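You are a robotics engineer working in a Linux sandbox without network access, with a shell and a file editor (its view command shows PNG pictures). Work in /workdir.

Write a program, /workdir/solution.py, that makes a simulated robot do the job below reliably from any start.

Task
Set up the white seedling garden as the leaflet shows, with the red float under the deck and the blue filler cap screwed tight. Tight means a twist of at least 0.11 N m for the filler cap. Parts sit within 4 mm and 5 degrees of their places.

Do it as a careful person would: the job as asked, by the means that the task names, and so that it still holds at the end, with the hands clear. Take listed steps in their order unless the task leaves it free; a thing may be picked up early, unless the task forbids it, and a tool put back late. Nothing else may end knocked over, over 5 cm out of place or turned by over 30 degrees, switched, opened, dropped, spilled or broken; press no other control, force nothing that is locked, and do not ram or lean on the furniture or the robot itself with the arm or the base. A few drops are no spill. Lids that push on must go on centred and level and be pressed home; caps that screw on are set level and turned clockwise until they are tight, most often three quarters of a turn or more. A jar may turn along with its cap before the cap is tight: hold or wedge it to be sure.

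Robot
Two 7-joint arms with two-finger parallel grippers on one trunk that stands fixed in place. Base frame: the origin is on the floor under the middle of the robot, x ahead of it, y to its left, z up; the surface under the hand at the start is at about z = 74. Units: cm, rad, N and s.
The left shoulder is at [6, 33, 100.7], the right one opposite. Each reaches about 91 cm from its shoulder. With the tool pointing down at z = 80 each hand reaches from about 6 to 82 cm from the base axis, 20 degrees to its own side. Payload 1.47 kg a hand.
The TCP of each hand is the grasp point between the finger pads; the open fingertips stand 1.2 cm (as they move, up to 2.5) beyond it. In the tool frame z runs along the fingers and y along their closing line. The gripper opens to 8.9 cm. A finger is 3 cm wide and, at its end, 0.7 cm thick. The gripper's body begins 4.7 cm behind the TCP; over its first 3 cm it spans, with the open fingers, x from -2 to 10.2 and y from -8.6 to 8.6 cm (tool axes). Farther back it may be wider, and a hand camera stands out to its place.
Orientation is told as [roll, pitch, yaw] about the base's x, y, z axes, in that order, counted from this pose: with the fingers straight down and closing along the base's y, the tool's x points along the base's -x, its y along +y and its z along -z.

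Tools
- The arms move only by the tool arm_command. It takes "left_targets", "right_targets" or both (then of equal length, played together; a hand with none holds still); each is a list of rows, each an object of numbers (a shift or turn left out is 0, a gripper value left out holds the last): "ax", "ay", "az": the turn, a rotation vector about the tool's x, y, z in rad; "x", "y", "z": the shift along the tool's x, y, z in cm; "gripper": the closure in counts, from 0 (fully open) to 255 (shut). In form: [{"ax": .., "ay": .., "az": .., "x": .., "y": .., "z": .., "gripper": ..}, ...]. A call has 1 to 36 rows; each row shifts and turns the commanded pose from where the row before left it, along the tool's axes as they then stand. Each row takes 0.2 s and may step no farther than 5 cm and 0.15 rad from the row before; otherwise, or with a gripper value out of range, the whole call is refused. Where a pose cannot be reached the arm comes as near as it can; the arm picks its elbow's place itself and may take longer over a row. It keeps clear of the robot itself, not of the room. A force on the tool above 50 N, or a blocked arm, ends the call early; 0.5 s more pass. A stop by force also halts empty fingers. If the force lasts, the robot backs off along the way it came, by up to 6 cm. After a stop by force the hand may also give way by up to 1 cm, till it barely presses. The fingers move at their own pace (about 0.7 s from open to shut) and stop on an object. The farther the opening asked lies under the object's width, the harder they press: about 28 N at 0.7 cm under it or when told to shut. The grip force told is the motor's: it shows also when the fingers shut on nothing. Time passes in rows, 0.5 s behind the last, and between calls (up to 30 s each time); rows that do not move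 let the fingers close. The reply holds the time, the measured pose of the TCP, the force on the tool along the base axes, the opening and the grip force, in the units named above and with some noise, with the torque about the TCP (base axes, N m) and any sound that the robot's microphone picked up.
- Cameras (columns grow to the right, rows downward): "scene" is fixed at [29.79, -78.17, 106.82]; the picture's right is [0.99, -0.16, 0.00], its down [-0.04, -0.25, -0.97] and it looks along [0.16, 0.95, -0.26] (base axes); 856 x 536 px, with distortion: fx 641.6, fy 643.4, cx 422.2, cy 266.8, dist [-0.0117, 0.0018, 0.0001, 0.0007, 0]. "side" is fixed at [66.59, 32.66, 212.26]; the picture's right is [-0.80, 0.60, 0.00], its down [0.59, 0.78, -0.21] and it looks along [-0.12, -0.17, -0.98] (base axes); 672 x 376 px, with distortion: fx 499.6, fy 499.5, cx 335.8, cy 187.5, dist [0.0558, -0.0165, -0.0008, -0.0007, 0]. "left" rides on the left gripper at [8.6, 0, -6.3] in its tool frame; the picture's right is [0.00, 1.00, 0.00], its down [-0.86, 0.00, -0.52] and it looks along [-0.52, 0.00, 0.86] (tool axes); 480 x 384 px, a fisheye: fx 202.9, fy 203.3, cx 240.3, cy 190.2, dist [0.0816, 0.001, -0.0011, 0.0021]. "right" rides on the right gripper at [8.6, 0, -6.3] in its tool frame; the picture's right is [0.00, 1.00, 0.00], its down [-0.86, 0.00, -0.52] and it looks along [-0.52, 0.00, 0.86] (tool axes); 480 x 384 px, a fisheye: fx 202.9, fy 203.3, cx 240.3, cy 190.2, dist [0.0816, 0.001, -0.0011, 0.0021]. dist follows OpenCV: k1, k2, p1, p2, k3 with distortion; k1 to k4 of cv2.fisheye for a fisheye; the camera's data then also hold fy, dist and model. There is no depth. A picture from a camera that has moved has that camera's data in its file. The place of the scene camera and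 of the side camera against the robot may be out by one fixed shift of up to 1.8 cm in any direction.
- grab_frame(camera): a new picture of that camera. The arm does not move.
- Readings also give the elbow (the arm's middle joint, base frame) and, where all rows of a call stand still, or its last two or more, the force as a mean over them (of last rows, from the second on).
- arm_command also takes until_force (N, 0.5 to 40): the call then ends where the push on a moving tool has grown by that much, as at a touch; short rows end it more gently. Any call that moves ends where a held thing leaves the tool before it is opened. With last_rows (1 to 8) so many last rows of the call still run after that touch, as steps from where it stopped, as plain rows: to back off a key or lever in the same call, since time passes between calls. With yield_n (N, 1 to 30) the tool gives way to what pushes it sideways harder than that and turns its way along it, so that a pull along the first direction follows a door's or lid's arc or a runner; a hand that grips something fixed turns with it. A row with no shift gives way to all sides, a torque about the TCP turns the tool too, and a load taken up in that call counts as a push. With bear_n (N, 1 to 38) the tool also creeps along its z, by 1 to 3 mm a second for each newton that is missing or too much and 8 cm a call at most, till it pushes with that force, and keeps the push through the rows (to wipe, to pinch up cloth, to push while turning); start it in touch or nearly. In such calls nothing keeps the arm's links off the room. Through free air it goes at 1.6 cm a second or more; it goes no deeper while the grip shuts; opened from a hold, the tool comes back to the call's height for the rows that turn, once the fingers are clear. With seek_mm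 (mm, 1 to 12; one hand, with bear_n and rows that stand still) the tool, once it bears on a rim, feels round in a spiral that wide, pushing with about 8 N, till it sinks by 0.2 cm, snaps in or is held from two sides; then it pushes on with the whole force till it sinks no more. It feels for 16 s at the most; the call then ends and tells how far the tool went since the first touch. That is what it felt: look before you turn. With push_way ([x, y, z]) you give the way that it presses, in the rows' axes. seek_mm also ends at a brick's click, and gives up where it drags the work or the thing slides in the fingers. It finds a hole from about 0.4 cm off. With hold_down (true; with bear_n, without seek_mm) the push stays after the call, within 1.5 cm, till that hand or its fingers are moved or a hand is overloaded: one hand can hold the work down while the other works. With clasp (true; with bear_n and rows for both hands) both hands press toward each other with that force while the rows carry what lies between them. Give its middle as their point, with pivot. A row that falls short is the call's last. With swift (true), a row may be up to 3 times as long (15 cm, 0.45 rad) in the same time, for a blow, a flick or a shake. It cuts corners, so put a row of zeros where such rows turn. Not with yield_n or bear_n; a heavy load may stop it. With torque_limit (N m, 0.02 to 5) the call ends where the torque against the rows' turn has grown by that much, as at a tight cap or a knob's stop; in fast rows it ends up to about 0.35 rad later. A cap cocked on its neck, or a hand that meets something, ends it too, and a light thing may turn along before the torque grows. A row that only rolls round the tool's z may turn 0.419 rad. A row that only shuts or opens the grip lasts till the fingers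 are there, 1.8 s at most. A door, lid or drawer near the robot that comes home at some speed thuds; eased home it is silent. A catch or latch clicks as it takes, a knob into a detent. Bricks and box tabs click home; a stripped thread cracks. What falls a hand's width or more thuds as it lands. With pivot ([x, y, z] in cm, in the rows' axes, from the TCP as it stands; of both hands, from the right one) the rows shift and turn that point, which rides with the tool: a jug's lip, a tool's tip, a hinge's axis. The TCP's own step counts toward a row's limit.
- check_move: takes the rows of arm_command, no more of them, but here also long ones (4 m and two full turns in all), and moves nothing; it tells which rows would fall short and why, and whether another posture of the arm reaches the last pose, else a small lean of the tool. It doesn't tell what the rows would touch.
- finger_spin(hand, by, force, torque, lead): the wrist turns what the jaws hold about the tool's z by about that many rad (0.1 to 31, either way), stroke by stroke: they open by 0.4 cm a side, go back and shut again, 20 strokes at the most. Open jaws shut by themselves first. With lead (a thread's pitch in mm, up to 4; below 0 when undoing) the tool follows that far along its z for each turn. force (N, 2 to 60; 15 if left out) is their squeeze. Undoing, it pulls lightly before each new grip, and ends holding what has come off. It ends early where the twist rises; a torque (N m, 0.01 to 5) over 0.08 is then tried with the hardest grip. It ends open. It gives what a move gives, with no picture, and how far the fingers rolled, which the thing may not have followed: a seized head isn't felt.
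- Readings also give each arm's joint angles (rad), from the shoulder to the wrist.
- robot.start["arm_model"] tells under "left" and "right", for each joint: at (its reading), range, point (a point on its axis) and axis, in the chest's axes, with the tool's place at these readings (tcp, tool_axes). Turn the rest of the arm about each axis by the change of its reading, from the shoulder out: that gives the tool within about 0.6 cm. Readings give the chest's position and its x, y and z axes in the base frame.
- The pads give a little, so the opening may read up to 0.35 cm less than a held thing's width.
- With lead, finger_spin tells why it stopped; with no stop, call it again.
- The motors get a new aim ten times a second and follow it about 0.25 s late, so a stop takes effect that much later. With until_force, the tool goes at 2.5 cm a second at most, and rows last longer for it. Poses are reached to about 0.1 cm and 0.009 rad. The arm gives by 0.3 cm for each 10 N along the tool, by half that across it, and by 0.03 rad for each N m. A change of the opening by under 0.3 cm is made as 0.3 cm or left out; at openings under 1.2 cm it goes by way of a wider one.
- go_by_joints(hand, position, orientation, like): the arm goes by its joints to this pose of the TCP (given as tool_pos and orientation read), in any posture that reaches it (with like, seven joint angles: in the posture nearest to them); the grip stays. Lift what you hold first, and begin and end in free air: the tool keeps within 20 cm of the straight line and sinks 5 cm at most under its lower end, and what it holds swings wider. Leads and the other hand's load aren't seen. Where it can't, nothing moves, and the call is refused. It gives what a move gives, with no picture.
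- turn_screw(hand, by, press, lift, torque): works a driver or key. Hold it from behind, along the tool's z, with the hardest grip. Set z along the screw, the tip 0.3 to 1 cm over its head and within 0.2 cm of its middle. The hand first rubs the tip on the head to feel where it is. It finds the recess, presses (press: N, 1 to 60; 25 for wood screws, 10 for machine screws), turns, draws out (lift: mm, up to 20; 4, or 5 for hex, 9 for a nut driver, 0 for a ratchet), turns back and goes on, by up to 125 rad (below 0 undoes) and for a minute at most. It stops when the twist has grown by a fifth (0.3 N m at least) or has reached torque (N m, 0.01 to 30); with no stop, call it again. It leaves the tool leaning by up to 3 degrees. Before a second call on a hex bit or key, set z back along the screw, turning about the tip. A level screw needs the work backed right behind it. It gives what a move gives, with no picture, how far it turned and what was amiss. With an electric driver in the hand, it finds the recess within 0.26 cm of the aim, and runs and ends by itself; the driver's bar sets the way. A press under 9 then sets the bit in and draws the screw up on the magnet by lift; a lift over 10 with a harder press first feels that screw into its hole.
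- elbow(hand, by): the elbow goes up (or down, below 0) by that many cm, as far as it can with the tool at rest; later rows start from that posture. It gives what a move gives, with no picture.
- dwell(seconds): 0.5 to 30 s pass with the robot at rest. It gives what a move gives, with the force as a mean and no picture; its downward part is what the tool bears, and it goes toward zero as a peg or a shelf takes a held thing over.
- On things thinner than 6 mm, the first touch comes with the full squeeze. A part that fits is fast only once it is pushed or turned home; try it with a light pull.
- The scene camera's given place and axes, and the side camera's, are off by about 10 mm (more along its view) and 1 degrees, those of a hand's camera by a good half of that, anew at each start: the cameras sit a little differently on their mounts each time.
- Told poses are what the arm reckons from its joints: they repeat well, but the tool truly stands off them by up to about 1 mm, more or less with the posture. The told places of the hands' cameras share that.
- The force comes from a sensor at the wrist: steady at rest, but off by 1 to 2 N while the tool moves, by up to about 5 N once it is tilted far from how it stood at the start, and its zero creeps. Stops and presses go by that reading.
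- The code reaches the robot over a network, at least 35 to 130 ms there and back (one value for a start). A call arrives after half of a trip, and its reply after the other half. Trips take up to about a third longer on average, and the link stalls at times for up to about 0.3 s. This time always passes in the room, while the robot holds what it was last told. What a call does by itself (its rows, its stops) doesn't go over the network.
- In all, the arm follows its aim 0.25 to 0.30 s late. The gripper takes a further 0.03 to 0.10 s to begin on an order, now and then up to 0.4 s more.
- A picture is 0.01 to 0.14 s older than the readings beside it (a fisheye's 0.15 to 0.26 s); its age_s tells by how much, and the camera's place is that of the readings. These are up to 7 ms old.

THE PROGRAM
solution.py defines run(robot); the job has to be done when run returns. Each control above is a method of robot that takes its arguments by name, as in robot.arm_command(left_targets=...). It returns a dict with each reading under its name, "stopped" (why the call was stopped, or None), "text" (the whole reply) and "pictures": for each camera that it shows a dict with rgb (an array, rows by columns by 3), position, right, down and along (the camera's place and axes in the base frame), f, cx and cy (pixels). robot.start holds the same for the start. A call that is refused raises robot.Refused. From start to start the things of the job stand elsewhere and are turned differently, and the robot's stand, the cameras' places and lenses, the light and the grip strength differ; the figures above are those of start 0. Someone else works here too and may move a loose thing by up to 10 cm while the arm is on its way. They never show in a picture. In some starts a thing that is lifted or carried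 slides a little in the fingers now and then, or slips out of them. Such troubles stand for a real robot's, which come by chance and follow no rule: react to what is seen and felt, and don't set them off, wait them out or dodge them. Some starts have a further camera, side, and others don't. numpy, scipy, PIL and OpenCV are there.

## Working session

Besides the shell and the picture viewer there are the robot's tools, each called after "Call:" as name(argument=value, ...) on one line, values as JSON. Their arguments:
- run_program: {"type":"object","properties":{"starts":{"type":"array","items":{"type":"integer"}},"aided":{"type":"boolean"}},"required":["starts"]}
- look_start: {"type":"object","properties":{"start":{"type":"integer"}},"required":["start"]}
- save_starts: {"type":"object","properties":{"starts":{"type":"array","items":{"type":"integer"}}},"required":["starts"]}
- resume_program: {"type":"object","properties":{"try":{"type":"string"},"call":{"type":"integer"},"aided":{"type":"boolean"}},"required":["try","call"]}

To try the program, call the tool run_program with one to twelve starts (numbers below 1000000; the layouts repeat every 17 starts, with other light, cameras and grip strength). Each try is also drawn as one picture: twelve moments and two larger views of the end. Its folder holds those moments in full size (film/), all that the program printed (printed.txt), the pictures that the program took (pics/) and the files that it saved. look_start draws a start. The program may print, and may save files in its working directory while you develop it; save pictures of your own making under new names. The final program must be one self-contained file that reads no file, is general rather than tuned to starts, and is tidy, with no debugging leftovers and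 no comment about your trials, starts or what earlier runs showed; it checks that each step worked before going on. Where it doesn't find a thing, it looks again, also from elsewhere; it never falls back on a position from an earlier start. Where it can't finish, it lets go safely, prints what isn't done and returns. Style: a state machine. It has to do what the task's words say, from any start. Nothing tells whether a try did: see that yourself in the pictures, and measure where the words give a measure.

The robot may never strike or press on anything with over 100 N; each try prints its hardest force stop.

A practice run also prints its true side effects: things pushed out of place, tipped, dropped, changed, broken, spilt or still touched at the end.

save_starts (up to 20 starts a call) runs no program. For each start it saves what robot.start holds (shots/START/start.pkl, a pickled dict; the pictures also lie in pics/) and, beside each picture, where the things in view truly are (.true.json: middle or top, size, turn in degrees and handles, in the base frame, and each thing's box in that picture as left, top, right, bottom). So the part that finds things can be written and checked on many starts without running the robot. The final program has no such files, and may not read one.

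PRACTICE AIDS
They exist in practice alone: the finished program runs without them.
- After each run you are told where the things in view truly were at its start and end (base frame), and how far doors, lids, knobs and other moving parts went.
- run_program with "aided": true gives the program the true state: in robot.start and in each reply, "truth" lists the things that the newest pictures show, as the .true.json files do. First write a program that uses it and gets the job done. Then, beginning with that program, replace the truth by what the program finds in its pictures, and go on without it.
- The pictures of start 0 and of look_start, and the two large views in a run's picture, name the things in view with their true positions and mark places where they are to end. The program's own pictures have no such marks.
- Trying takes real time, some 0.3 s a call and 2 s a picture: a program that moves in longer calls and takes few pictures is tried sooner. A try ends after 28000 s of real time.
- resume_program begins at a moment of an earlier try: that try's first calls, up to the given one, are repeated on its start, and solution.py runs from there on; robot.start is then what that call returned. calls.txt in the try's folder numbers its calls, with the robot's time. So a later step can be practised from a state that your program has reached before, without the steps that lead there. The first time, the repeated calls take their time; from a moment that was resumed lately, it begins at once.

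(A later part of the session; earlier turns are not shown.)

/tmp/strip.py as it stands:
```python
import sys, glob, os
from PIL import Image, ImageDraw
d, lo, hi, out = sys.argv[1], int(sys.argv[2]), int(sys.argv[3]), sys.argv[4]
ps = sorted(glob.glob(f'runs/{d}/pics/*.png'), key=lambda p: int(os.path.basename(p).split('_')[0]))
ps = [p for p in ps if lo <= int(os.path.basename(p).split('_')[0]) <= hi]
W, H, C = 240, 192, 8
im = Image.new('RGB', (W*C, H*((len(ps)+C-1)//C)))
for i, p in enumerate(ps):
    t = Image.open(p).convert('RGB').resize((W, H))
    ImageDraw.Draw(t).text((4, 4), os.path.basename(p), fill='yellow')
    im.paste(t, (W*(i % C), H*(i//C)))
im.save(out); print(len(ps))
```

Call:
run_program(starts=[304,305,306,307,308,309,310,311,312,313,314,315])

```text
start 304: the program ran to its end; ended at 1025 s after 719 calls; force stops 0; side effects: none; picture: runs/057_start304/film.png
truly, at the start (base frame, cm): garden tank middle [68.0, -7.9, 77.5], turned -87.0 degrees; level float middle [81.9, -31.0, 78.1], turned 82.0 degrees; garden deck middle [43.3, -13.3, 75.1], turned -90.0 degrees; net cup middle [69.4, 16.4, 76.5], turned 159.0 degrees; seedling plug middle [62.7, 34.3, 76.6], turned 91.0 degrees; clear dome middle [47.7, 23.4, 76.3], turned -73.0 degrees; kale marker middle [57.2, -32.5, 77.5], turned -90.0 degrees; net cup middle [57.6, 22.9, 76.5], turned -21.0 degrees; seedling plug middle [45.5, 35.1, 76.6], turned 1.0 degrees; clear dome middle [69.1, 27.4, 76.3], turned -146.0 degrees; basil marker middle [62.2, -32.5, 77.5], turned -90.0 degrees; net cup middle [39.8, 26.1, 76.5], turned 99.0 degrees; seedling plug middle [82.6, 36.1, 76.6], turned 90.0 degrees; clear dome middle [43.3, 44.5, 76.3], turned -72.0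 degrees; chard marker middle [52.2, -32.5, 77.5], turned -90.0 degrees; lamp post middle [68.8, -29.7, 83.5], turned -90.0 degrees
truly, at the end (base frame, cm): garden tank middle [68.0, -7.9, 77.5], turned -88.0 degrees; level float middle [68.6, 4.3, 78.7], turned 84.0 degrees; garden deck middle [68.1, -8.0, 81.1], turned -88.0 degrees; net cup middle [68.9, -1.1, 79.2], turned 128.0 degrees; seedling plug middle [68.9, -1.0, 79.7], turned 62.0 degrees; clear dome middle [69.2, -8.0, 83.1], turned -40.0 degrees; kale marker middle [63.9, -1.4, 83.0], turned -87.0 degrees; net cup middle [69.2, -8.0, 79.2], turned -61.0 degrees; seedling plug middle [69.5, -14.7, 79.7], turned 2.0 degrees; clear dome middle [68.8, -1.1, 83.1], turned -174.0 degrees; basil marker middle [64.3, -8.2, 83.0], turned -87.0 degrees; net cup middle [69.5, -14.8, 79.2], turned -50.0 degrees; seedling plug middle [69.1, -7.9, 79.7], turned 47.0 degrees; clear dome middle [69.6, -14.8, 83.1], turned 110.0 degrees; chard marker middle [64.5, -14.9, 83.0], turned -87.0 degrees; lamp post middle [68.7, -24.2, 85.5], turned -88.0 degrees
The garden is set up.

start 305: the program ran to its end; ended at 1144 s after 769 calls; force stops 0; side effects: none; picture: runs/057_start305/film.png
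truly, at the start (base frame, cm): garden tank middle [62.6, -12.4, 77.5], turned -96.0 degrees; level float middle [43.3, -28.2, 78.1], turned 149.0 degrees; garden deck middle [38.5, -8.7, 75.1], turned -88.0 degrees; net cup middle [40.7, 17.4, 76.5], turned -168.0 degrees; seedling plug middle [34.2, 29.5, 76.6], turned 6.0 degrees; clear dome middle [42.0, 28.7, 76.3], turned 117.0 degrees; kale marker middle [53.4, -37.8, 77.5], turned -97.0 degrees; net cup middle [42.8, 37.6, 76.5], turned -105.0 degrees; seedling plug middle [73.3, 35.2, 76.6], turned 114.0 degrees; clear dome middle [68.6, 23.5, 76.3], turned 68.0 degrees; basil marker middle [58.4, -38.4, 77.5], turned -97.0 degrees; net cup middle [57.8, 26.1, 76.5], turned -43.0 degrees; seedling plug middle [60.7, 17.0, 76.6], turned -172.0 degrees; clear dome middle [53.1, 12.6, 76.3], turned -7.0 degrees; chard marker middle [48.5, -37.2, 77.5], turned -97.0 degrees; lamp post middle [65.3, -36.6, 83.5], turned -97.0 degrees
truly, at the end (base frame, cm): garden tank middle [62.5, -12.7, 77.5], turned -96.0 degrees; level float middle [65.0, -0.7, 78.7], turned -157.0 degrees; garden deck middle [62.5, -12.8, 81.1], turned -96.0 degrees; net cup middle [64.5, -6.3, 79.2], turned 97.0 degrees; seedling plug middle [63.1, -19.7, 79.7], turned 77.0 degrees; clear dome middle [63.1, -19.6, 83.1], turned -24.0 degrees; kale marker middle [59.5, -5.6, 83.0], turned -96.0 degrees; net cup middle [63.1, -19.7, 79.2], turned 69.0 degrees; seedling plug middle [63.7, -12.9, 79.7], turned 61.0 degrees; clear dome middle [63.7, -12.9, 83.1], turned 17.0 degrees; basil marker middle [58.8, -12.3, 83.0], turned -96.0 degrees; net cup middle [63.7, -12.9, 79.2], turned -135.0 degrees; seedling plug middle [64.4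, -6.3, 79.7], turned -177.0 degrees; clear dome middle [64.5, -6.3, 83.1], turned -23.0 degrees; chard marker middle [58.1, -19.1, 83.0], turned -96.0 degrees; lamp post middle [60.7, -28.9, 85.5], turned -96.0 degrees
Setback: the net cup isn't where it was
The garden is set up.

start 306: the program ran to its end; ended at 1019 s after 724 calls; force stops 0; side effects: none; picture: runs/057_start306/film.png
truly, at the start (base frame, cm): garden tank middle [57.1, -2.5, 77.5], turned 82.0 degrees; level float middle [35.6, -22.7, 78.1], turned -84.0 degrees; garden deck middle [33.3, -1.2, 75.1], turned -85.0 degrees; net cup middle [55.5, 36.4, 76.5], turned -81.0 degrees; seedling plug middle [31.8, 20.7, 76.6], turned -78.0 degrees; clear dome middle [39.5, 22.6, 76.3], turned 67.0 degrees; kale marker middle [47.8, -28.1, 77.5], turned -93.0 degrees; net cup middle [49.4, 26.0, 76.5], turned 179.0 degrees; seedling plug middle [62.0, 40.7, 76.6], turned 84.0 degrees; clear dome middle [62.8, 34.4, 76.3], turned 95.0 degrees; basil marker middle [52.8, -28.4, 77.5], turned -93.0 degrees; net cup middle [57.2, 26.1, 76.5], turned -52.0 degrees; seedling plug middle [71.7, 27.9, 76.6], turned 22.0 degrees; clear dome middle [59.0, 48.3, 76.3], turned 87.0 degrees; chard marker middle [42.9, -27.9, 77.5], turned -93.0 degrees; lamp post middle [59.6, -26.0, 83.5], turned -93.0 degrees
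truly, at the end (base frame, cm): garden tank middle [57.0, -2.3, 77.5], turned 82.0 degrees; level float middle [54.1, -14.3, 78.7], turned -138.0 degrees; garden deck middle [57.0, -2.3, 81.1], turned 82.0 degrees; net cup middle [54.8, -8.8, 79.2], turned -114.0 degrees; seedling plug middle [56.7, 4.6, 79.7], turned -88.0 degrees; clear dome middle [56.8, 4.7, 83.1], turned 59.0 degrees; kale marker middle [59.7, -9.7, 83.0], turned -98.0 degrees; net cup middle [55.6, -2.2, 79.2], turned 156.0 degrees; seedling plug middle [54.8, -8.9, 79.7], turned 38.0 degrees; clear dome middle [55.6, -2.2, 83.1], turned 74.0 degrees; basil marker middle [60.8, -2.9, 83.0], turned -98.0 degrees; net cup middle [56.7, 4.6, 79.2], turned -62.0 degrees; seedling plug middle [55.6, -2.1, 79.7], turned 10.0 degrees; clear dome middle [54.9, -8.8, 83.1], turned 18.0 degrees; chard marker middle [61.7, 3.9, 83.0], turned -98.0 degrees; lamp post middle [54.7, -18.5, 85.5], turned -83.0 degrees
The garden is set up.

start 307: the program ran to its end; ended at 1041 s after 726 calls; force stops 0; side effects: none; picture: runs/057_start307/film.png
truly, at the start (base frame, cm): garden tank middle [63.3, -11.5, 77.5], turned -89.0 degrees; level float middle [38.7, -28.8, 78.1], turned 73.0 degrees; garden deck middle [39.5, -10.0, 75.1], turned -90.0 degrees; net cup middle [37.3, 21.5, 76.5], turned -102.0 degrees; seedling plug middle [38.4, 12.4, 76.6], turned 114.0 degrees; clear dome middle [38.7, 37.7, 76.3], turned -8.0 degrees; kale marker middle [52.6, -38.5, 77.5], turned -86.0 degrees; net cup middle [57.5, 26.4, 76.5], turned -126.0 degrees; seedling plug middle [32.2, 9.4, 76.6], turned -176.0 degrees; clear dome middle [45.9, 27.5, 76.3], turned 3.0 degrees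; basil marker middle [57.6, -38.2, 77.5], turned -86.0 degrees; net cup middle [60.2, 13.4, 76.5], turned -74.0 degrees; seedling plug middle [68.3, 40.6, 76.6], turned 67.0 degrees; clear dome middle [51.6, 15.1, 76.3], turned 12.0 degrees; chard marker middle [47.7, -38.8, 77.5], turned -86.0 degrees; lamp post middle [64.1, -35.1, 83.5], turned -86.0 degrees
truly, at the end (base frame, cm): garden tank middle [63.3, -11.6, 77.5], turned -89.0 degrees; level float middle [64.2, 0.6, 78.7], turned 45.0 degrees; garden deck middle [63.3, -11.6, 81.1], turned -89.0 degrees; net cup middle [64.6, -18.5, 79.2], turned 111.0 degrees; seedling plug middle [64.2, -4.8, 79.7], turned -128.0 degrees; clear dome middle [64.6, -18.5, 83.1], turned -142.0 degrees; kale marker middle [59.4, -4.9, 83.0], turned -89.0 degrees; net cup middle [64.5, -11.5, 79.2], turned 131.0 degrees; seedling plug middle [64.5, -11.6, 79.7], turned 141.0 degrees; clear dome middle [64.6, -11.5, 83.1], turned -148.0 degrees; basil marker middle [59.6, -11.7, 83.0], turned -89.0 degrees; net cup middle [64.3, -4.8, 79.2], turned -90.0 degrees; seedling plug middle [64.7, -18.4, 79.7], turned -59.0 degrees; clear dome middle [64.3, -4.9, 83.1], turned -31.0 degrees; chard marker middle [59.6, -18.4, 83.0], turned -89.0 degrees; lamp post middle [63.5, -27.9, 85.5], turned -74.0 degrees
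The garden is set up.

start 308: the program ran to its end; ended at 1065 s after 716 calls; force stops 0; side effects: none; picture: runs/057_start308/film.png
truly, at the start (base frame, cm): garden tank middle [68.7, -10.6, 77.5], turned -93.0 degrees; level float middle [50.0, -27.3, 78.1], turned 56.0 degrees; garden deck middle [45.8, -7.7, 75.1], turned -89.0 degrees; net cup middle [78.5, 36.0, 76.5], turned 84.0 degrees; seedling plug middle [44.4, 29.1, 76.6], turned -170.0 degrees; clear dome middle [63.4, 19.8, 76.3], turned 75.0 degrees; kale marker middle [52.6, -35.9, 77.5], turned -91.0 degrees; net cup middle [41.3, 37.8, 76.5], turned 55.0 degrees; seedling plug middle [70.3, 16.9, 76.6], turned 82.0 degrees; clear dome middle [80.4, 13.5, 76.3], turned 56.0 degrees; basil marker middle [57.6, -35.9, 77.5], turned -91.0 degrees; net cup middle [49.1, 15.6, 76.5], turned -176.0 degrees; seedling plug middle [56.1, 26.5, 76.6], turned 116.0 degrees; clear dome middle [55.3, 38.6, 76.3], turned 85.0 degrees; chard marker middle [47.6, -35.8, 77.5], turned -91.0 degrees; lamp post middle [64.2, -33.3, 83.5], turned -91.0 degrees
truly, at the end (base frame, cm): garden tank middle [68.6, -10.5, 77.5], turned -92.0 degrees; level float middle [70.3, 1.6, 78.7], turned 24.0 degrees; garden deck middle [68.6, -10.5, 81.1], turned -92.0 degrees; net cup middle [69.8, -10.7, 79.2], turned 34.0 degrees; seedling plug middle [69.6, -17.4, 79.7], turned 50.0 degrees; clear dome middle [69.7, -10.7, 83.1], turned -2.0 degrees; kale marker middle [65.1, -3.5, 83.0], turned -92.0 degrees; net cup middle [69.6, -17.5, 79.2], turned -65.0 degrees; seedling plug middle [70.0, -4.0, 79.7], turned 77.0 degrees; clear dome middle [70.0, -3.9, 83.1], turned 24.0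 degrees; basil marker middle [64.8, -10.3, 83.0], turned -92.0 degrees; net cup middle [70.0, -3.9, 79.2], turned -96.0 degrees; seedling plug middle [69.8, -10.7, 79.7], turned 21.0 degrees; clear dome middle [69.5, -17.5, 83.1], turned -38.0 degrees; chard marker middle [64.5, -17.1, 83.0], turned -92.0 degrees; lamp post middle [67.8, -26.8, 85.5], turned -78.0 degrees
The garden is set up.

start 309: the program ran to its end; ended at 1061 s after 736 calls; force stops 0; side effects: none; picture: runs/057_start309/film.png
truly, at the start (base frame, cm): garden tank middle [67.4, -6.4, 77.5], turned -98.0 degrees; level float middle [43.9, -24.8, 78.1], turned 142.0 degrees; garden deck middle [42.6, -2.8, 75.1], turned -91.0 degrees; net cup middle [46.7, 18.3, 76.5], turned -80.0 degrees; seedling plug middle [47.7, 30.0, 76.6], turned -159.0 degrees; clear dome middle [44.1, 41.7, 76.3], turned 122.0 degrees; kale marker middle [56.0, -34.5, 77.5], turned -92.0 degrees; net cup middle [40.0, 29.0, 76.5], turned 166.0 degrees; seedling plug middle [62.3, 30.1, 76.6], turned -37.0 degrees; clear dome middle [55.5, 45.7, 76.3], turned -114.0 degrees; basil marker middle [61.0, -34.7, 77.5], turned -92.0 degrees; net cup middle [64.7, 20.0, 76.5], turned -91.0 degrees; seedling plug middle [75.9, 25.5, 76.6], turned 69.0 degrees; clear dome middle [82.6, 34.4, 76.3], turned 125.0 degrees; chard marker middle [51.0, -34.4, 77.5], turned -92.0 degrees; lamp post middle [67.6, -32.2, 83.5], turned -92.0 degrees
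truly, at the end (base frame, cm): garden tank middle [67.3, -6.4, 77.5], turned -98.0 degrees; level float middle [70.2, 5.5, 78.7], turned 89.0 degrees; garden deck middle [67.3, -6.4, 81.1], turned -99.0 degrees; net cup middle [68.5, -6.5, 79.2], turned -159.0 degrees; seedling plug middle [67.5, -13.3, 79.7], turned -69.0 degrees; clear dome middle [68.5, -6.5, 83.1], turned -68.0 degrees; kale marker middle [64.6, 0.9, 83.0], turned -98.0 degrees; net cup middle [67.5, -13.2, 79.2], turned 29.0 degrees; seedling plug middle [68.4, -6.6, 79.7], turned -80.0 degrees; clear dome middle [67.6, -13.3, 83.1], turned 90.0 degrees; basil marker middle [63.6, -5.9, 83.0], turned -99.0 degrees; net cup middle [69.6, 0.1, 79.2], turned -114.0 degrees; seedling plug middle [69.5, 0.1, 79.7], turned 24.0 degrees; clear dome middle [69.7, 0.2, 83.1], turned 72.0 degrees; chard marker middle [62.6, -12.6, 83.0], turned -98.0 degrees; lamp post middle [64.9, -22.5, 85.5], turned -84.0 degrees
The garden is set up.

start 310: the program ran to its end; ended at 1027 s after 727 calls; force stops 0; side effects: none; picture: runs/057_start310/film.png
truly, at the start (base frame, cm): garden tank middle [62.9, 3.6, 77.5], turned -84.0 degrees; level float middle [34.9, -14.3, 78.1], turned 172.0 degrees; garden deck middle [38.8, 7.3, 75.1], turned -91.0 degrees; net cup middle [43.2, 28.5, 76.5], turned -95.0 degrees; seedling plug middle [48.7, 37.7, 76.6], turned 138.0 degrees; clear dome middle [34.6, 33.6, 76.3], turned 69.0 degrees; kale marker middle [52.9, -21.5, 77.5], turned -94.0 degrees; net cup middle [57.5, 31.0, 76.5], turned -62.0 degrees; seedling plug middle [70.3, 31.3, 76.6], turned -143.0 degrees; clear dome middle [76.3, 42.7, 76.3], turned 78.0 degrees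; basil marker middle [57.9, -21.8, 77.5], turned -94.0 degrees; net cup middle [49.9, 48.8, 76.5], turned -36.0 degrees; seedling plug middle [61.9, 39.8, 76.6], turned 109.0 degrees; clear dome middle [36.4, 53.1, 76.3], turned -147.0 degrees; chard marker middle [47.9, -21.2, 77.5], turned -94.0 degrees; lamp post middle [64.7, -19.5, 83.5], turned -94.0 degrees
truly, at the end (base frame, cm): garden tank middle [62.8, 3.7, 77.5], turned -84.0 degrees; level float middle [62.8, 16.0, 78.7], turned -137.0 degrees; garden deck middle [62.8, 3.7, 81.1], turned -84.0 degrees; net cup middle [64.1, 3.8, 79.2], turned -131.0 degrees; seedling plug middle [64.8, -3.1, 79.7], turned 100.0 degrees; clear dome middle [64.0, 3.7, 83.1], turned 45.0 degrees; kale marker middle [58.3, 10.1, 83.0], turned -84.0 degrees; net cup middle [63.3, 10.7, 79.2], turned -73.0 degrees; seedling plug middle [63.3, 10.7, 79.7], turned -150.0 degrees; clear dome middle [63.2, 10.8, 83.1], turned 52.0 degrees; basil marker middle [59.0, 3.2, 83.0], turned -84.0 degrees; net cup middle [64.8, -3.0, 79.2], turned -58.0 degrees; seedling plug middle [64.0, 3.7, 79.7], turned 71.0 degrees; clear dome middle [64.8, -3.1, 83.1], turned -128.0 degrees; chard marker middle [59.8, -3.5, 83.0], turned -84.0 degrees; lamp post middle [64.5, -12.5, 85.5], turned -84.0 degrees
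The garden is set up.

start 311: the program ran to its end; ended at 1080 s after 737 calls; force stops 0; side effects: none; picture: runs/057_start311/film.png
truly, at the start (base frame, cm): garden tank middle [66.8, -1.6, 77.5], turned -86.0 degrees; level float middle [45.9, -18.6, 78.1], turned 153.0 degrees; garden deck middle [43.9, 0.1, 75.1], turned -89.0 degrees; net cup middle [42.3, 26.0, 76.5], turned -83.0 degrees; seedling plug middle [58.1, 44.4, 76.6], turned 26.0 degrees; clear dome middle [56.0, 30.9, 76.3], turned -2.0 degrees; kale marker middle [57.3, -28.2, 77.5], turned -82.0 degrees; net cup middle [52.2, 21.6, 76.5], turned -67.0 degrees; seedling plug middle [41.7, 37.8, 76.6], turned -113.0 degrees; clear dome middle [66.4, 38.6, 76.3], turned 50.0 degrees; basil marker middle [62.2, -27.5, 77.5], turned -82.0 degrees; net cup middle [70.2, 22.8, 76.5], turned 50.0 degrees; seedling plug middle [44.4, 51.2, 76.6], turned 32.0 degrees; clear dome middle [84.5, 36.1, 76.3], turned -87.0 degrees; chard marker middle [52.3, -28.9, 77.5], turned -82.0 degrees; lamp post middle [68.4, -23.9, 83.5], turned -82.0 degrees
truly, at the end (base frame, cm): garden tank middle [66.6, -1.6, 77.5], turned -87.0 degrees; level float middle [67.1, 10.6, 78.7], turned -174.0 degrees; garden deck middle [66.6, -1.6, 81.1], turned -87.0 degrees; net cup middle [68.2, -8.2, 79.2], turned -7.0 degrees; seedling plug middle [67.5, 5.4, 79.7], turned -11.0 degrees; clear dome middle [67.5, 5.4, 83.1], turned -27.0 degrees; kale marker middle [62.5, 5.0, 83.0], turned -87.0 degrees; net cup middle [67.9, -1.5, 79.2], turned -109.0 degrees; seedling plug middle [67.8, -1.4, 79.7], turned -47.0 degrees; clear dome middle [67.9, -1.4, 83.1], turned 6.0 degrees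; basil marker middle [62.8, -1.8, 83.0], turned -87.0 degrees; net cup middle [67.5, 5.3, 79.2], turned 33.0 degrees; seedling plug middle [68.3, -8.3, 79.7], turned -58.0 degrees; clear dome middle [68.2, -8.2, 83.1], turned -127.0 degrees; chard marker middle [63.2, -8.6, 83.0], turned -87.0 degrees; lamp post middle [67.4, -17.9, 85.5], turned -72.0 degrees
Setback: the net cup seems to have slid in the fingers
The garden is set up.

start 312: the program ran to its end; ended at 1156 s after 792 calls; force stops 0; side effects: none; picture: runs/057_start312/film.png
truly, at the start (base frame, cm): garden tank middle [73.3, 4.7, 77.5], turned -90.0 degrees; level float middle [45.2, -14.5, 78.1], turned -16.0 degrees; garden deck middle [50.7, 5.1, 75.1], turned -83.0 degrees; net cup middle [49.5, 33.4, 76.5], turned -163.0 degrees; seedling plug middle [52.9, 56.2, 76.6], turned -163.0 degrees; clear dome middle [65.2, 38.3, 76.3], turned -80.0 degrees; kale marker middle [59.3, -20.4, 77.5], turned -92.0 degrees; net cup middle [84.1, 43.3, 76.5], turned -158.0 degrees; seedling plug middle [73.4, 36.9, 76.6], turned -158.0 degrees; clear dome middle [53.3, 24.9, 76.3], turned 7.0 degrees; basil marker middle [64.3, -20.5, 77.5], turned -92.0 degrees; net cup middle [74.3, 27.4, 76.5], turned 96.0 degrees; seedling plug middle [64.8, 31.2, 76.6], turned -88.0 degrees; clear dome middle [54.6, 46.1, 76.3], turned 119.0 degrees; chard marker middle [54.3, -20.2, 77.5], turned -92.0 degrees; lamp post middle [71.0, -18.0, 83.5], turned -92.0 degrees
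truly, at the end (base frame, cm): garden tank middle [73.5, 5.2, 77.5], turned -91.0 degrees; level float middle [74.9, 17.4, 78.7], turned -62.0 degrees; garden deck middle [73.5, 5.2, 81.1], turned -91.0 degrees; net cup middle [74.8, 5.1, 79.2], turned 107.0 degrees; seedling plug middle [74.5, -1.6, 79.7], turned 83.0 degrees; clear dome middle [74.8, 5.2, 83.1], turned -38.0 degrees; kale marker middle [69.9, 12.1, 83.0], turned -91.0 degrees; net cup middle [74.4, -1.7, 79.2], turned 165.0 degrees; seedling plug middle [74.8, 5.3, 79.7], turned -125.0 degrees; clear dome middle [75.0, 11.9, 83.1], turned -9.0 degrees; basil marker middle [69.8, 5.2, 83.0], turned -91.0 degrees; net cup middle [75.0, 11.9, 79.2], turned 64.0 degrees; seedling plug middle [74.9, 11.8, 79.7], turned -87.0 degrees; clear dome middle [74.4, -1.7, 83.1], turned -165.0 degrees; chard marker middle [69.5, -1.5, 83.0], turned -91.0 degrees; lamp post middle [73.0, -11.1, 85.5], turned -62.0 degrees
Setback: the dome isn't where it was
The garden is set up.

start 313: the program ran to its end; ended at 995 s after 712 calls; force stops 0; side effects: none; picture: runs/057_start313/film.png
truly, at the start (base frame, cm): garden tank middle [51.8, -9.8, 77.5], turned -86.0 degrees; level float middle [32.2, -36.8, 78.1], turned -26.0 degrees; garden deck middle [28.8, -13.9, 75.1], turned -89.0 degrees; net cup middle [23.2, 21.9, 76.5], turned -30.0 degrees; seedling plug middle [24.2, 7.1, 76.6], turned 22.0 degrees; clear dome middle [32.6, 12.7, 76.3], turned 173.0 degrees; kale marker middle [44.6, -37.8, 77.5], turned -84.0 degrees; net cup middle [47.0, 16.5, 76.5], turned -113.0 degrees; seedling plug middle [76.5, 18.6, 76.6], turned 75.0 degrees; clear dome middle [36.1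, 24.0, 76.3], turned 157.0 degrees; basil marker middle [49.6, -37.3, 77.5], turned -84.0 degrees; net cup middle [52.5, 27.4, 76.5], turned 123.0 degrees; seedling plug middle [67.9, 28.3, 76.6], turned 134.0 degrees; clear dome middle [57.6, 35.9, 76.3], turned 8.0 degrees; chard marker middle [39.7, -38.3, 77.5], turned -84.0 degrees; lamp post middle [55.9, -33.9, 83.5], turned -84.0 degrees
truly, at the end (base frame, cm): garden tank middle [51.9, -9.7, 77.5], turned -86.0 degrees; level float middle [52.3, 2.5, 78.7], turned 52.0 degrees; garden deck middle [51.9, -9.7, 81.1], turned -86.0 degrees; net cup middle [53.6, -16.5, 79.2], turned 152.0 degrees; seedling plug middle [52.6, -2.8, 79.7], turned 15.0 degrees; clear dome middle [52.5, -2.8, 83.1], turned 160.0 degrees; kale marker middle [47.7, -3.1, 83.0], turned -86.0 degrees; net cup middle [52.6, -2.8, 79.2], turned -122.0 degrees; seedling plug middle [53.1, -9.5, 79.7], turned 68.0 degrees; clear dome middle [53.0, -9.5, 83.1], turned 117.0 degrees; basil marker middle [48.1, -10.0, 83.0], turned -86.0 degrees; net cup middle [53.0, -9.5, 79.2], turned 117.0 degrees; seedling plug middle [53.6, -16.5, 79.7], turned 79.0 degrees; clear dome middle [53.5, -16.5, 83.1], turned -33.0 degrees; chard marker middle [48.6, -16.7, 83.0], turned -86.0 degrees; lamp post middle [52.9, -26.0, 85.5], turned -71.0 degrees
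The garden is set up.

start 314: the program ran to its end; ended at 414 s after 231 calls; force stops 0; side effects: none; picture: runs/057_start314/film.png
truly, at the start (base frame, cm): garden tank middle [64.6, -6.9, 77.5], turned -91.0 degrees; level float middle [46.4, -31.0, 78.1], turned 65.0 degrees; garden deck middle [42.3, -5.5, 75.1], turned -90.0 degrees; net cup middle [46.4, 18.4, 76.5], turned 6.0 degrees; seedling plug middle [45.0, 25.1, 76.6], turned 8.0 degrees; clear dome middle [42.7, 36.8, 76.3], turned -149.0 degrees; kale marker middle [57.0, -34.5, 77.5], turned -89.0 degrees; net cup middle [62.3, 21.4, 76.5], turned -140.0 degrees; seedling plug middle [39.1, 26.4, 76.6], turned -36.0 degrees; clear dome middle [78.4, 28.5, 76.3], turned 18.0 degrees; basil marker middle [62.0, -34.4, 77.5], turned -89.0 degrees; net cup middle [51.6, 42.5, 76.5], turned -88.0 degrees; seedling plug middle [58.0, 34.0, 76.6], turned 71.0 degrees; clear dome middle [84.3, 37.8, 76.3], turned -96.0 degrees; chard marker middle [52.0, -34.6, 77.5], turned -89.0 degrees; lamp post middle [68.5, -31.6, 83.5], turned -89.0 degrees
truly, at the end (base frame, cm): garden tank middle [63.0, -7.0, 77.5], turned -84.0 degrees; level float middle [63.3, 5.4, 78.8], turned 54.0 degrees; garden deck middle [63.1, -7.0, 82.7], turned -84.0 degrees; net cup middle [46.4, 18.4, 76.5], turned 6.0 degrees; seedling plug middle [45.0, 25.1, 76.6], turned 8.0 degrees; clear dome middle [42.7, 36.8, 76.3], turned -149.0 degrees; kale marker middle [57.0, -34.5, 77.5], turned -89.0 degrees; net cup middle [62.3, 21.4, 76.5], turned -140.0 degrees; seedling plug middle [39.1, 26.4, 76.6], turned -36.0 degrees; clear dome middle [78.4, 28.5, 76.3], turned 18.0 degrees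; basil marker middle [62.0, -34.4, 77.5], turned -89.0 degrees; net cup middle [51.6, 42.5, 76.5], turned -88.0 degrees; seedling plug middle [58.0, 34.0, 76.6], turned 71.0 degrees; clear dome middle [84.3, 37.8, 76.3], turned -96.0 degrees; chard marker middle [52.0, -34.6, 77.5], turned -89.0 degrees; lamp post middle [68.5, -31.6, 83.5], turned -89.0 degrees
Setback: the tank isn't where it was
The tank is nowhere to be seen.
Not done: filler cap, net cup at the float's end, net cup in the middle, net cup at the cap's end, plug at the float's end, plug in the middle, plug at the cap's end, dome at the float's end, dome in the middle, dome at the cap's end, green marker, purple marker, yellow marker, post at the float's end, post at the cap's end, lamp bar

start 315: the program ran to its end; ended at 1112 s after 764 calls; force stops 0; side effects: none; picture: runs/057_start315/film.png
truly, at the start (base frame, cm): garden tank middle [56.8, -7.5, 77.5], turned -93.0 degrees; level float middle [30.8, -29.3, 78.1], turned 46.0 degrees; garden deck middle [34.5, -10.0, 75.1], turned -90.0 degrees; net cup middle [28.7, 16.0, 76.5], turned -47.0 degrees; seedling plug middle [32.5, 23.6, 76.6], turned -145.0 degrees; clear dome middle [47.9, 22.6, 76.3], turned -111.0 degrees; kale marker middle [49.0, -37.7, 77.5], turned -90.0 degrees; net cup middle [45.5, 14.0, 76.5], turned -90.0 degrees; seedling plug middle [37.1, 14.1, 76.6], turned -168.0 degrees; clear dome middle [47.8, 39.3, 76.3], turned -32.0 degrees; basil marker middle [54.0, -37.8, 77.5], turned -90.0 degrees; net cup middle [73.6, 33.3, 76.5], turned -16.0 degrees; seedling plug middle [55.4, 36.3, 76.6], turned -73.0 degrees; clear dome middle [58.0, 17.2, 76.3], turned 90.0 degrees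; chard marker middle [44.0, -37.7, 77.5], turned -90.0 degrees; lamp post middle [60.6, -35.1, 83.5], turned -90.0 degrees
truly, at the end (base frame, cm): garden tank middle [56.6, -7.3, 77.5], turned -92.0 degrees; level float middle [58.3, 4.8, 78.7], turned 118.0 degrees; garden deck middle [56.6, -7.3, 81.1], turned -92.0 degrees; net cup middle [57.9, -7.4, 79.2], turned 11.0 degrees; seedling plug middle [57.9, -7.4, 79.7], turned -177.0 degrees; clear dome middle [57.9, -7.5, 83.1], turned -144.0 degrees; kale marker middle [53.1, -0.4, 83.0], turned -92.0 degrees; net cup middle [57.9, -0.6, 79.2], turned -78.0 degrees; seedling plug middle [57.9, -0.7, 79.7], turned -157.0 degrees; clear dome middle [57.3, -14.1, 83.1], turned 147.0 degrees; basil marker middle [52.8, -7.1, 83.0], turned -92.0 degrees; net cup middle [57.5, -14.1, 79.2], turned 178.0 degrees; seedling plug middle [57.5, -14.2, 79.7], turned 150.0 degrees; clear dome middle [57.9, -0.6, 83.1], turned 72.0 degrees; chard marker middle [52.5, -14.1, 83.0], turned -92.0 degrees; lamp post middle [56.0, -23.6, 85.5], turned -77.0 degrees
Setback: the net cup seems to have slid in the fingers
Setback: the net cup seems to have slid in the fingers
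The garden is set up.
```

```bash
cd /workdir; cp solution.py solution_056.py; rm -rf src_056; cp -r src src_056; python3 /tmp/strip.py 057_start314 90 260 /tmp/s314.png; awk 'NR>=110' runs/057_start314/calls.txt | awk '{printf "%s:%s:%s  ", $1,$2,substr($4,1,4)}'; echo; cat resume.py; ls dev
```

```text
39
110:178.8:arm_  111:179.9:dwel  112:180.0:grab  113:181.8:arm_  114:186.3:arm_  115:188.7:arm_  116:189.5:arm_  117:191.4:arm_  118:192.8:arm_  119:193.9:dwel  120:194.0:grab  121:199.1:go_b  122:200.6:arm_  123:201.7:dwel  124:201.8:grab  125:207.2:go_b  126:208.2:dwel  127:208.3:grab  128:211.0:arm_  129:213.5:go_b  130:214.6:dwel  131:214.7:grab  132:216.4:arm_  133:218.6:arm_  134:219.7:dwel  135:219.8:grab  136:221.9:arm_  137:223.0:dwel  138:223.1:grab  139:224.0:arm_  140:225.8:arm_  141:227.3:arm_  142:228.9:go_b  143:230.1:go_b  144:231.4:go_b  145:232.7:go_b  146:233.8:dwel  147:233.9:grab  148:235.6:arm_  149:236.7:dwel  150:236.8:grab  151:237.8:arm_  152:240.5:arm_  153:242.7:arm_  154:243.6:arm_  155:244.8:arm_  156:247.0:arm_  157:248.2:dwel  158:248.2:grab  159:250.8:go_b  160:251.9:dwel  161:252.0:grab  162:253.3:go_b  163:254.4:dwel  164:254.5:grab  165:257.0:go_b  166:261.9:go_b  167:262.9:dwel  168:263.1:grab  169:265.0:arm_  170:267.6:go_b  171:268.7:dwel  172:268.8:grab  173:270.5:go_b  174:271.6:dwel  175:271.7:grab  176:277.9:go_b  177:279.0:dwel  178:279.1:grab  179:285.9:go_b  180:287.4:go_b  181:293.2:go_b  182:294.5:go_b  183:295.6:dwel  184:295.6:grab  185:297.2:go_b  186:298.3:dwel  187:298.4:grab  188:306.6:go_b  189:307.7:dwel  190:307.8:grab  191:310.2:go_b  192:311.3:dwel  193:311.5:grab  194:317.4:go_b  195:318.5:dwel  196:318.6:grab  197:330.5:go_b  198:331.6:dwel  199:331.7:grab  200:333.4:go_b  201:334.5:dwel  202:334.6:grab  203:343.7:go_b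  204:344.8:dwel  205:344.9:grab  206:346.6:go_b  207:347.7:dwel  208:347.8:grab  209:355.0:go_b  210:356.1:dwel  211:356.2:grab  212:370.7:go_b  213:371.8:dwel  214:371.9:grab  215:373.8:go_b  216:374.9:dwel  217:375.0:grab  218:385.4:go_b  219:386.5:dwel  220:386.6:grab  221:388.0:go_b  222:389.1:dwel  223:389.2:grab  224:394.6:go_b  225:395.7:dwel  226:395.8:grab  227:407.0:arm_  228:408.0:arm_  229:409.5:arm_  230:411.9:go_b  231:414.2:go_b  
"""resume.py RUN CALL [STATE] -> dev/resume.py holding that snapshot"""
import sys,pickle,zlib,base64,glob
S=pickle.load(open(glob.glob(f'runs/{sys.argv[1]}*')[0]+'/snaps.pkl','rb'))
k=[k for k in S if k[0]==int(sys.argv[2]) and (len(sys.argv)<4 or k[1]==sys.argv[3])][0]
open('dev/resume.py','w').write(f"RESUME = {base64.b64encode(zlib.compress(pickle.dumps((k,S[k]))))!r}\n"); print(k)
drop.py
few.py
log.py
neck.py
resume.py
skip.py
survey.py
x.py
y.py
```

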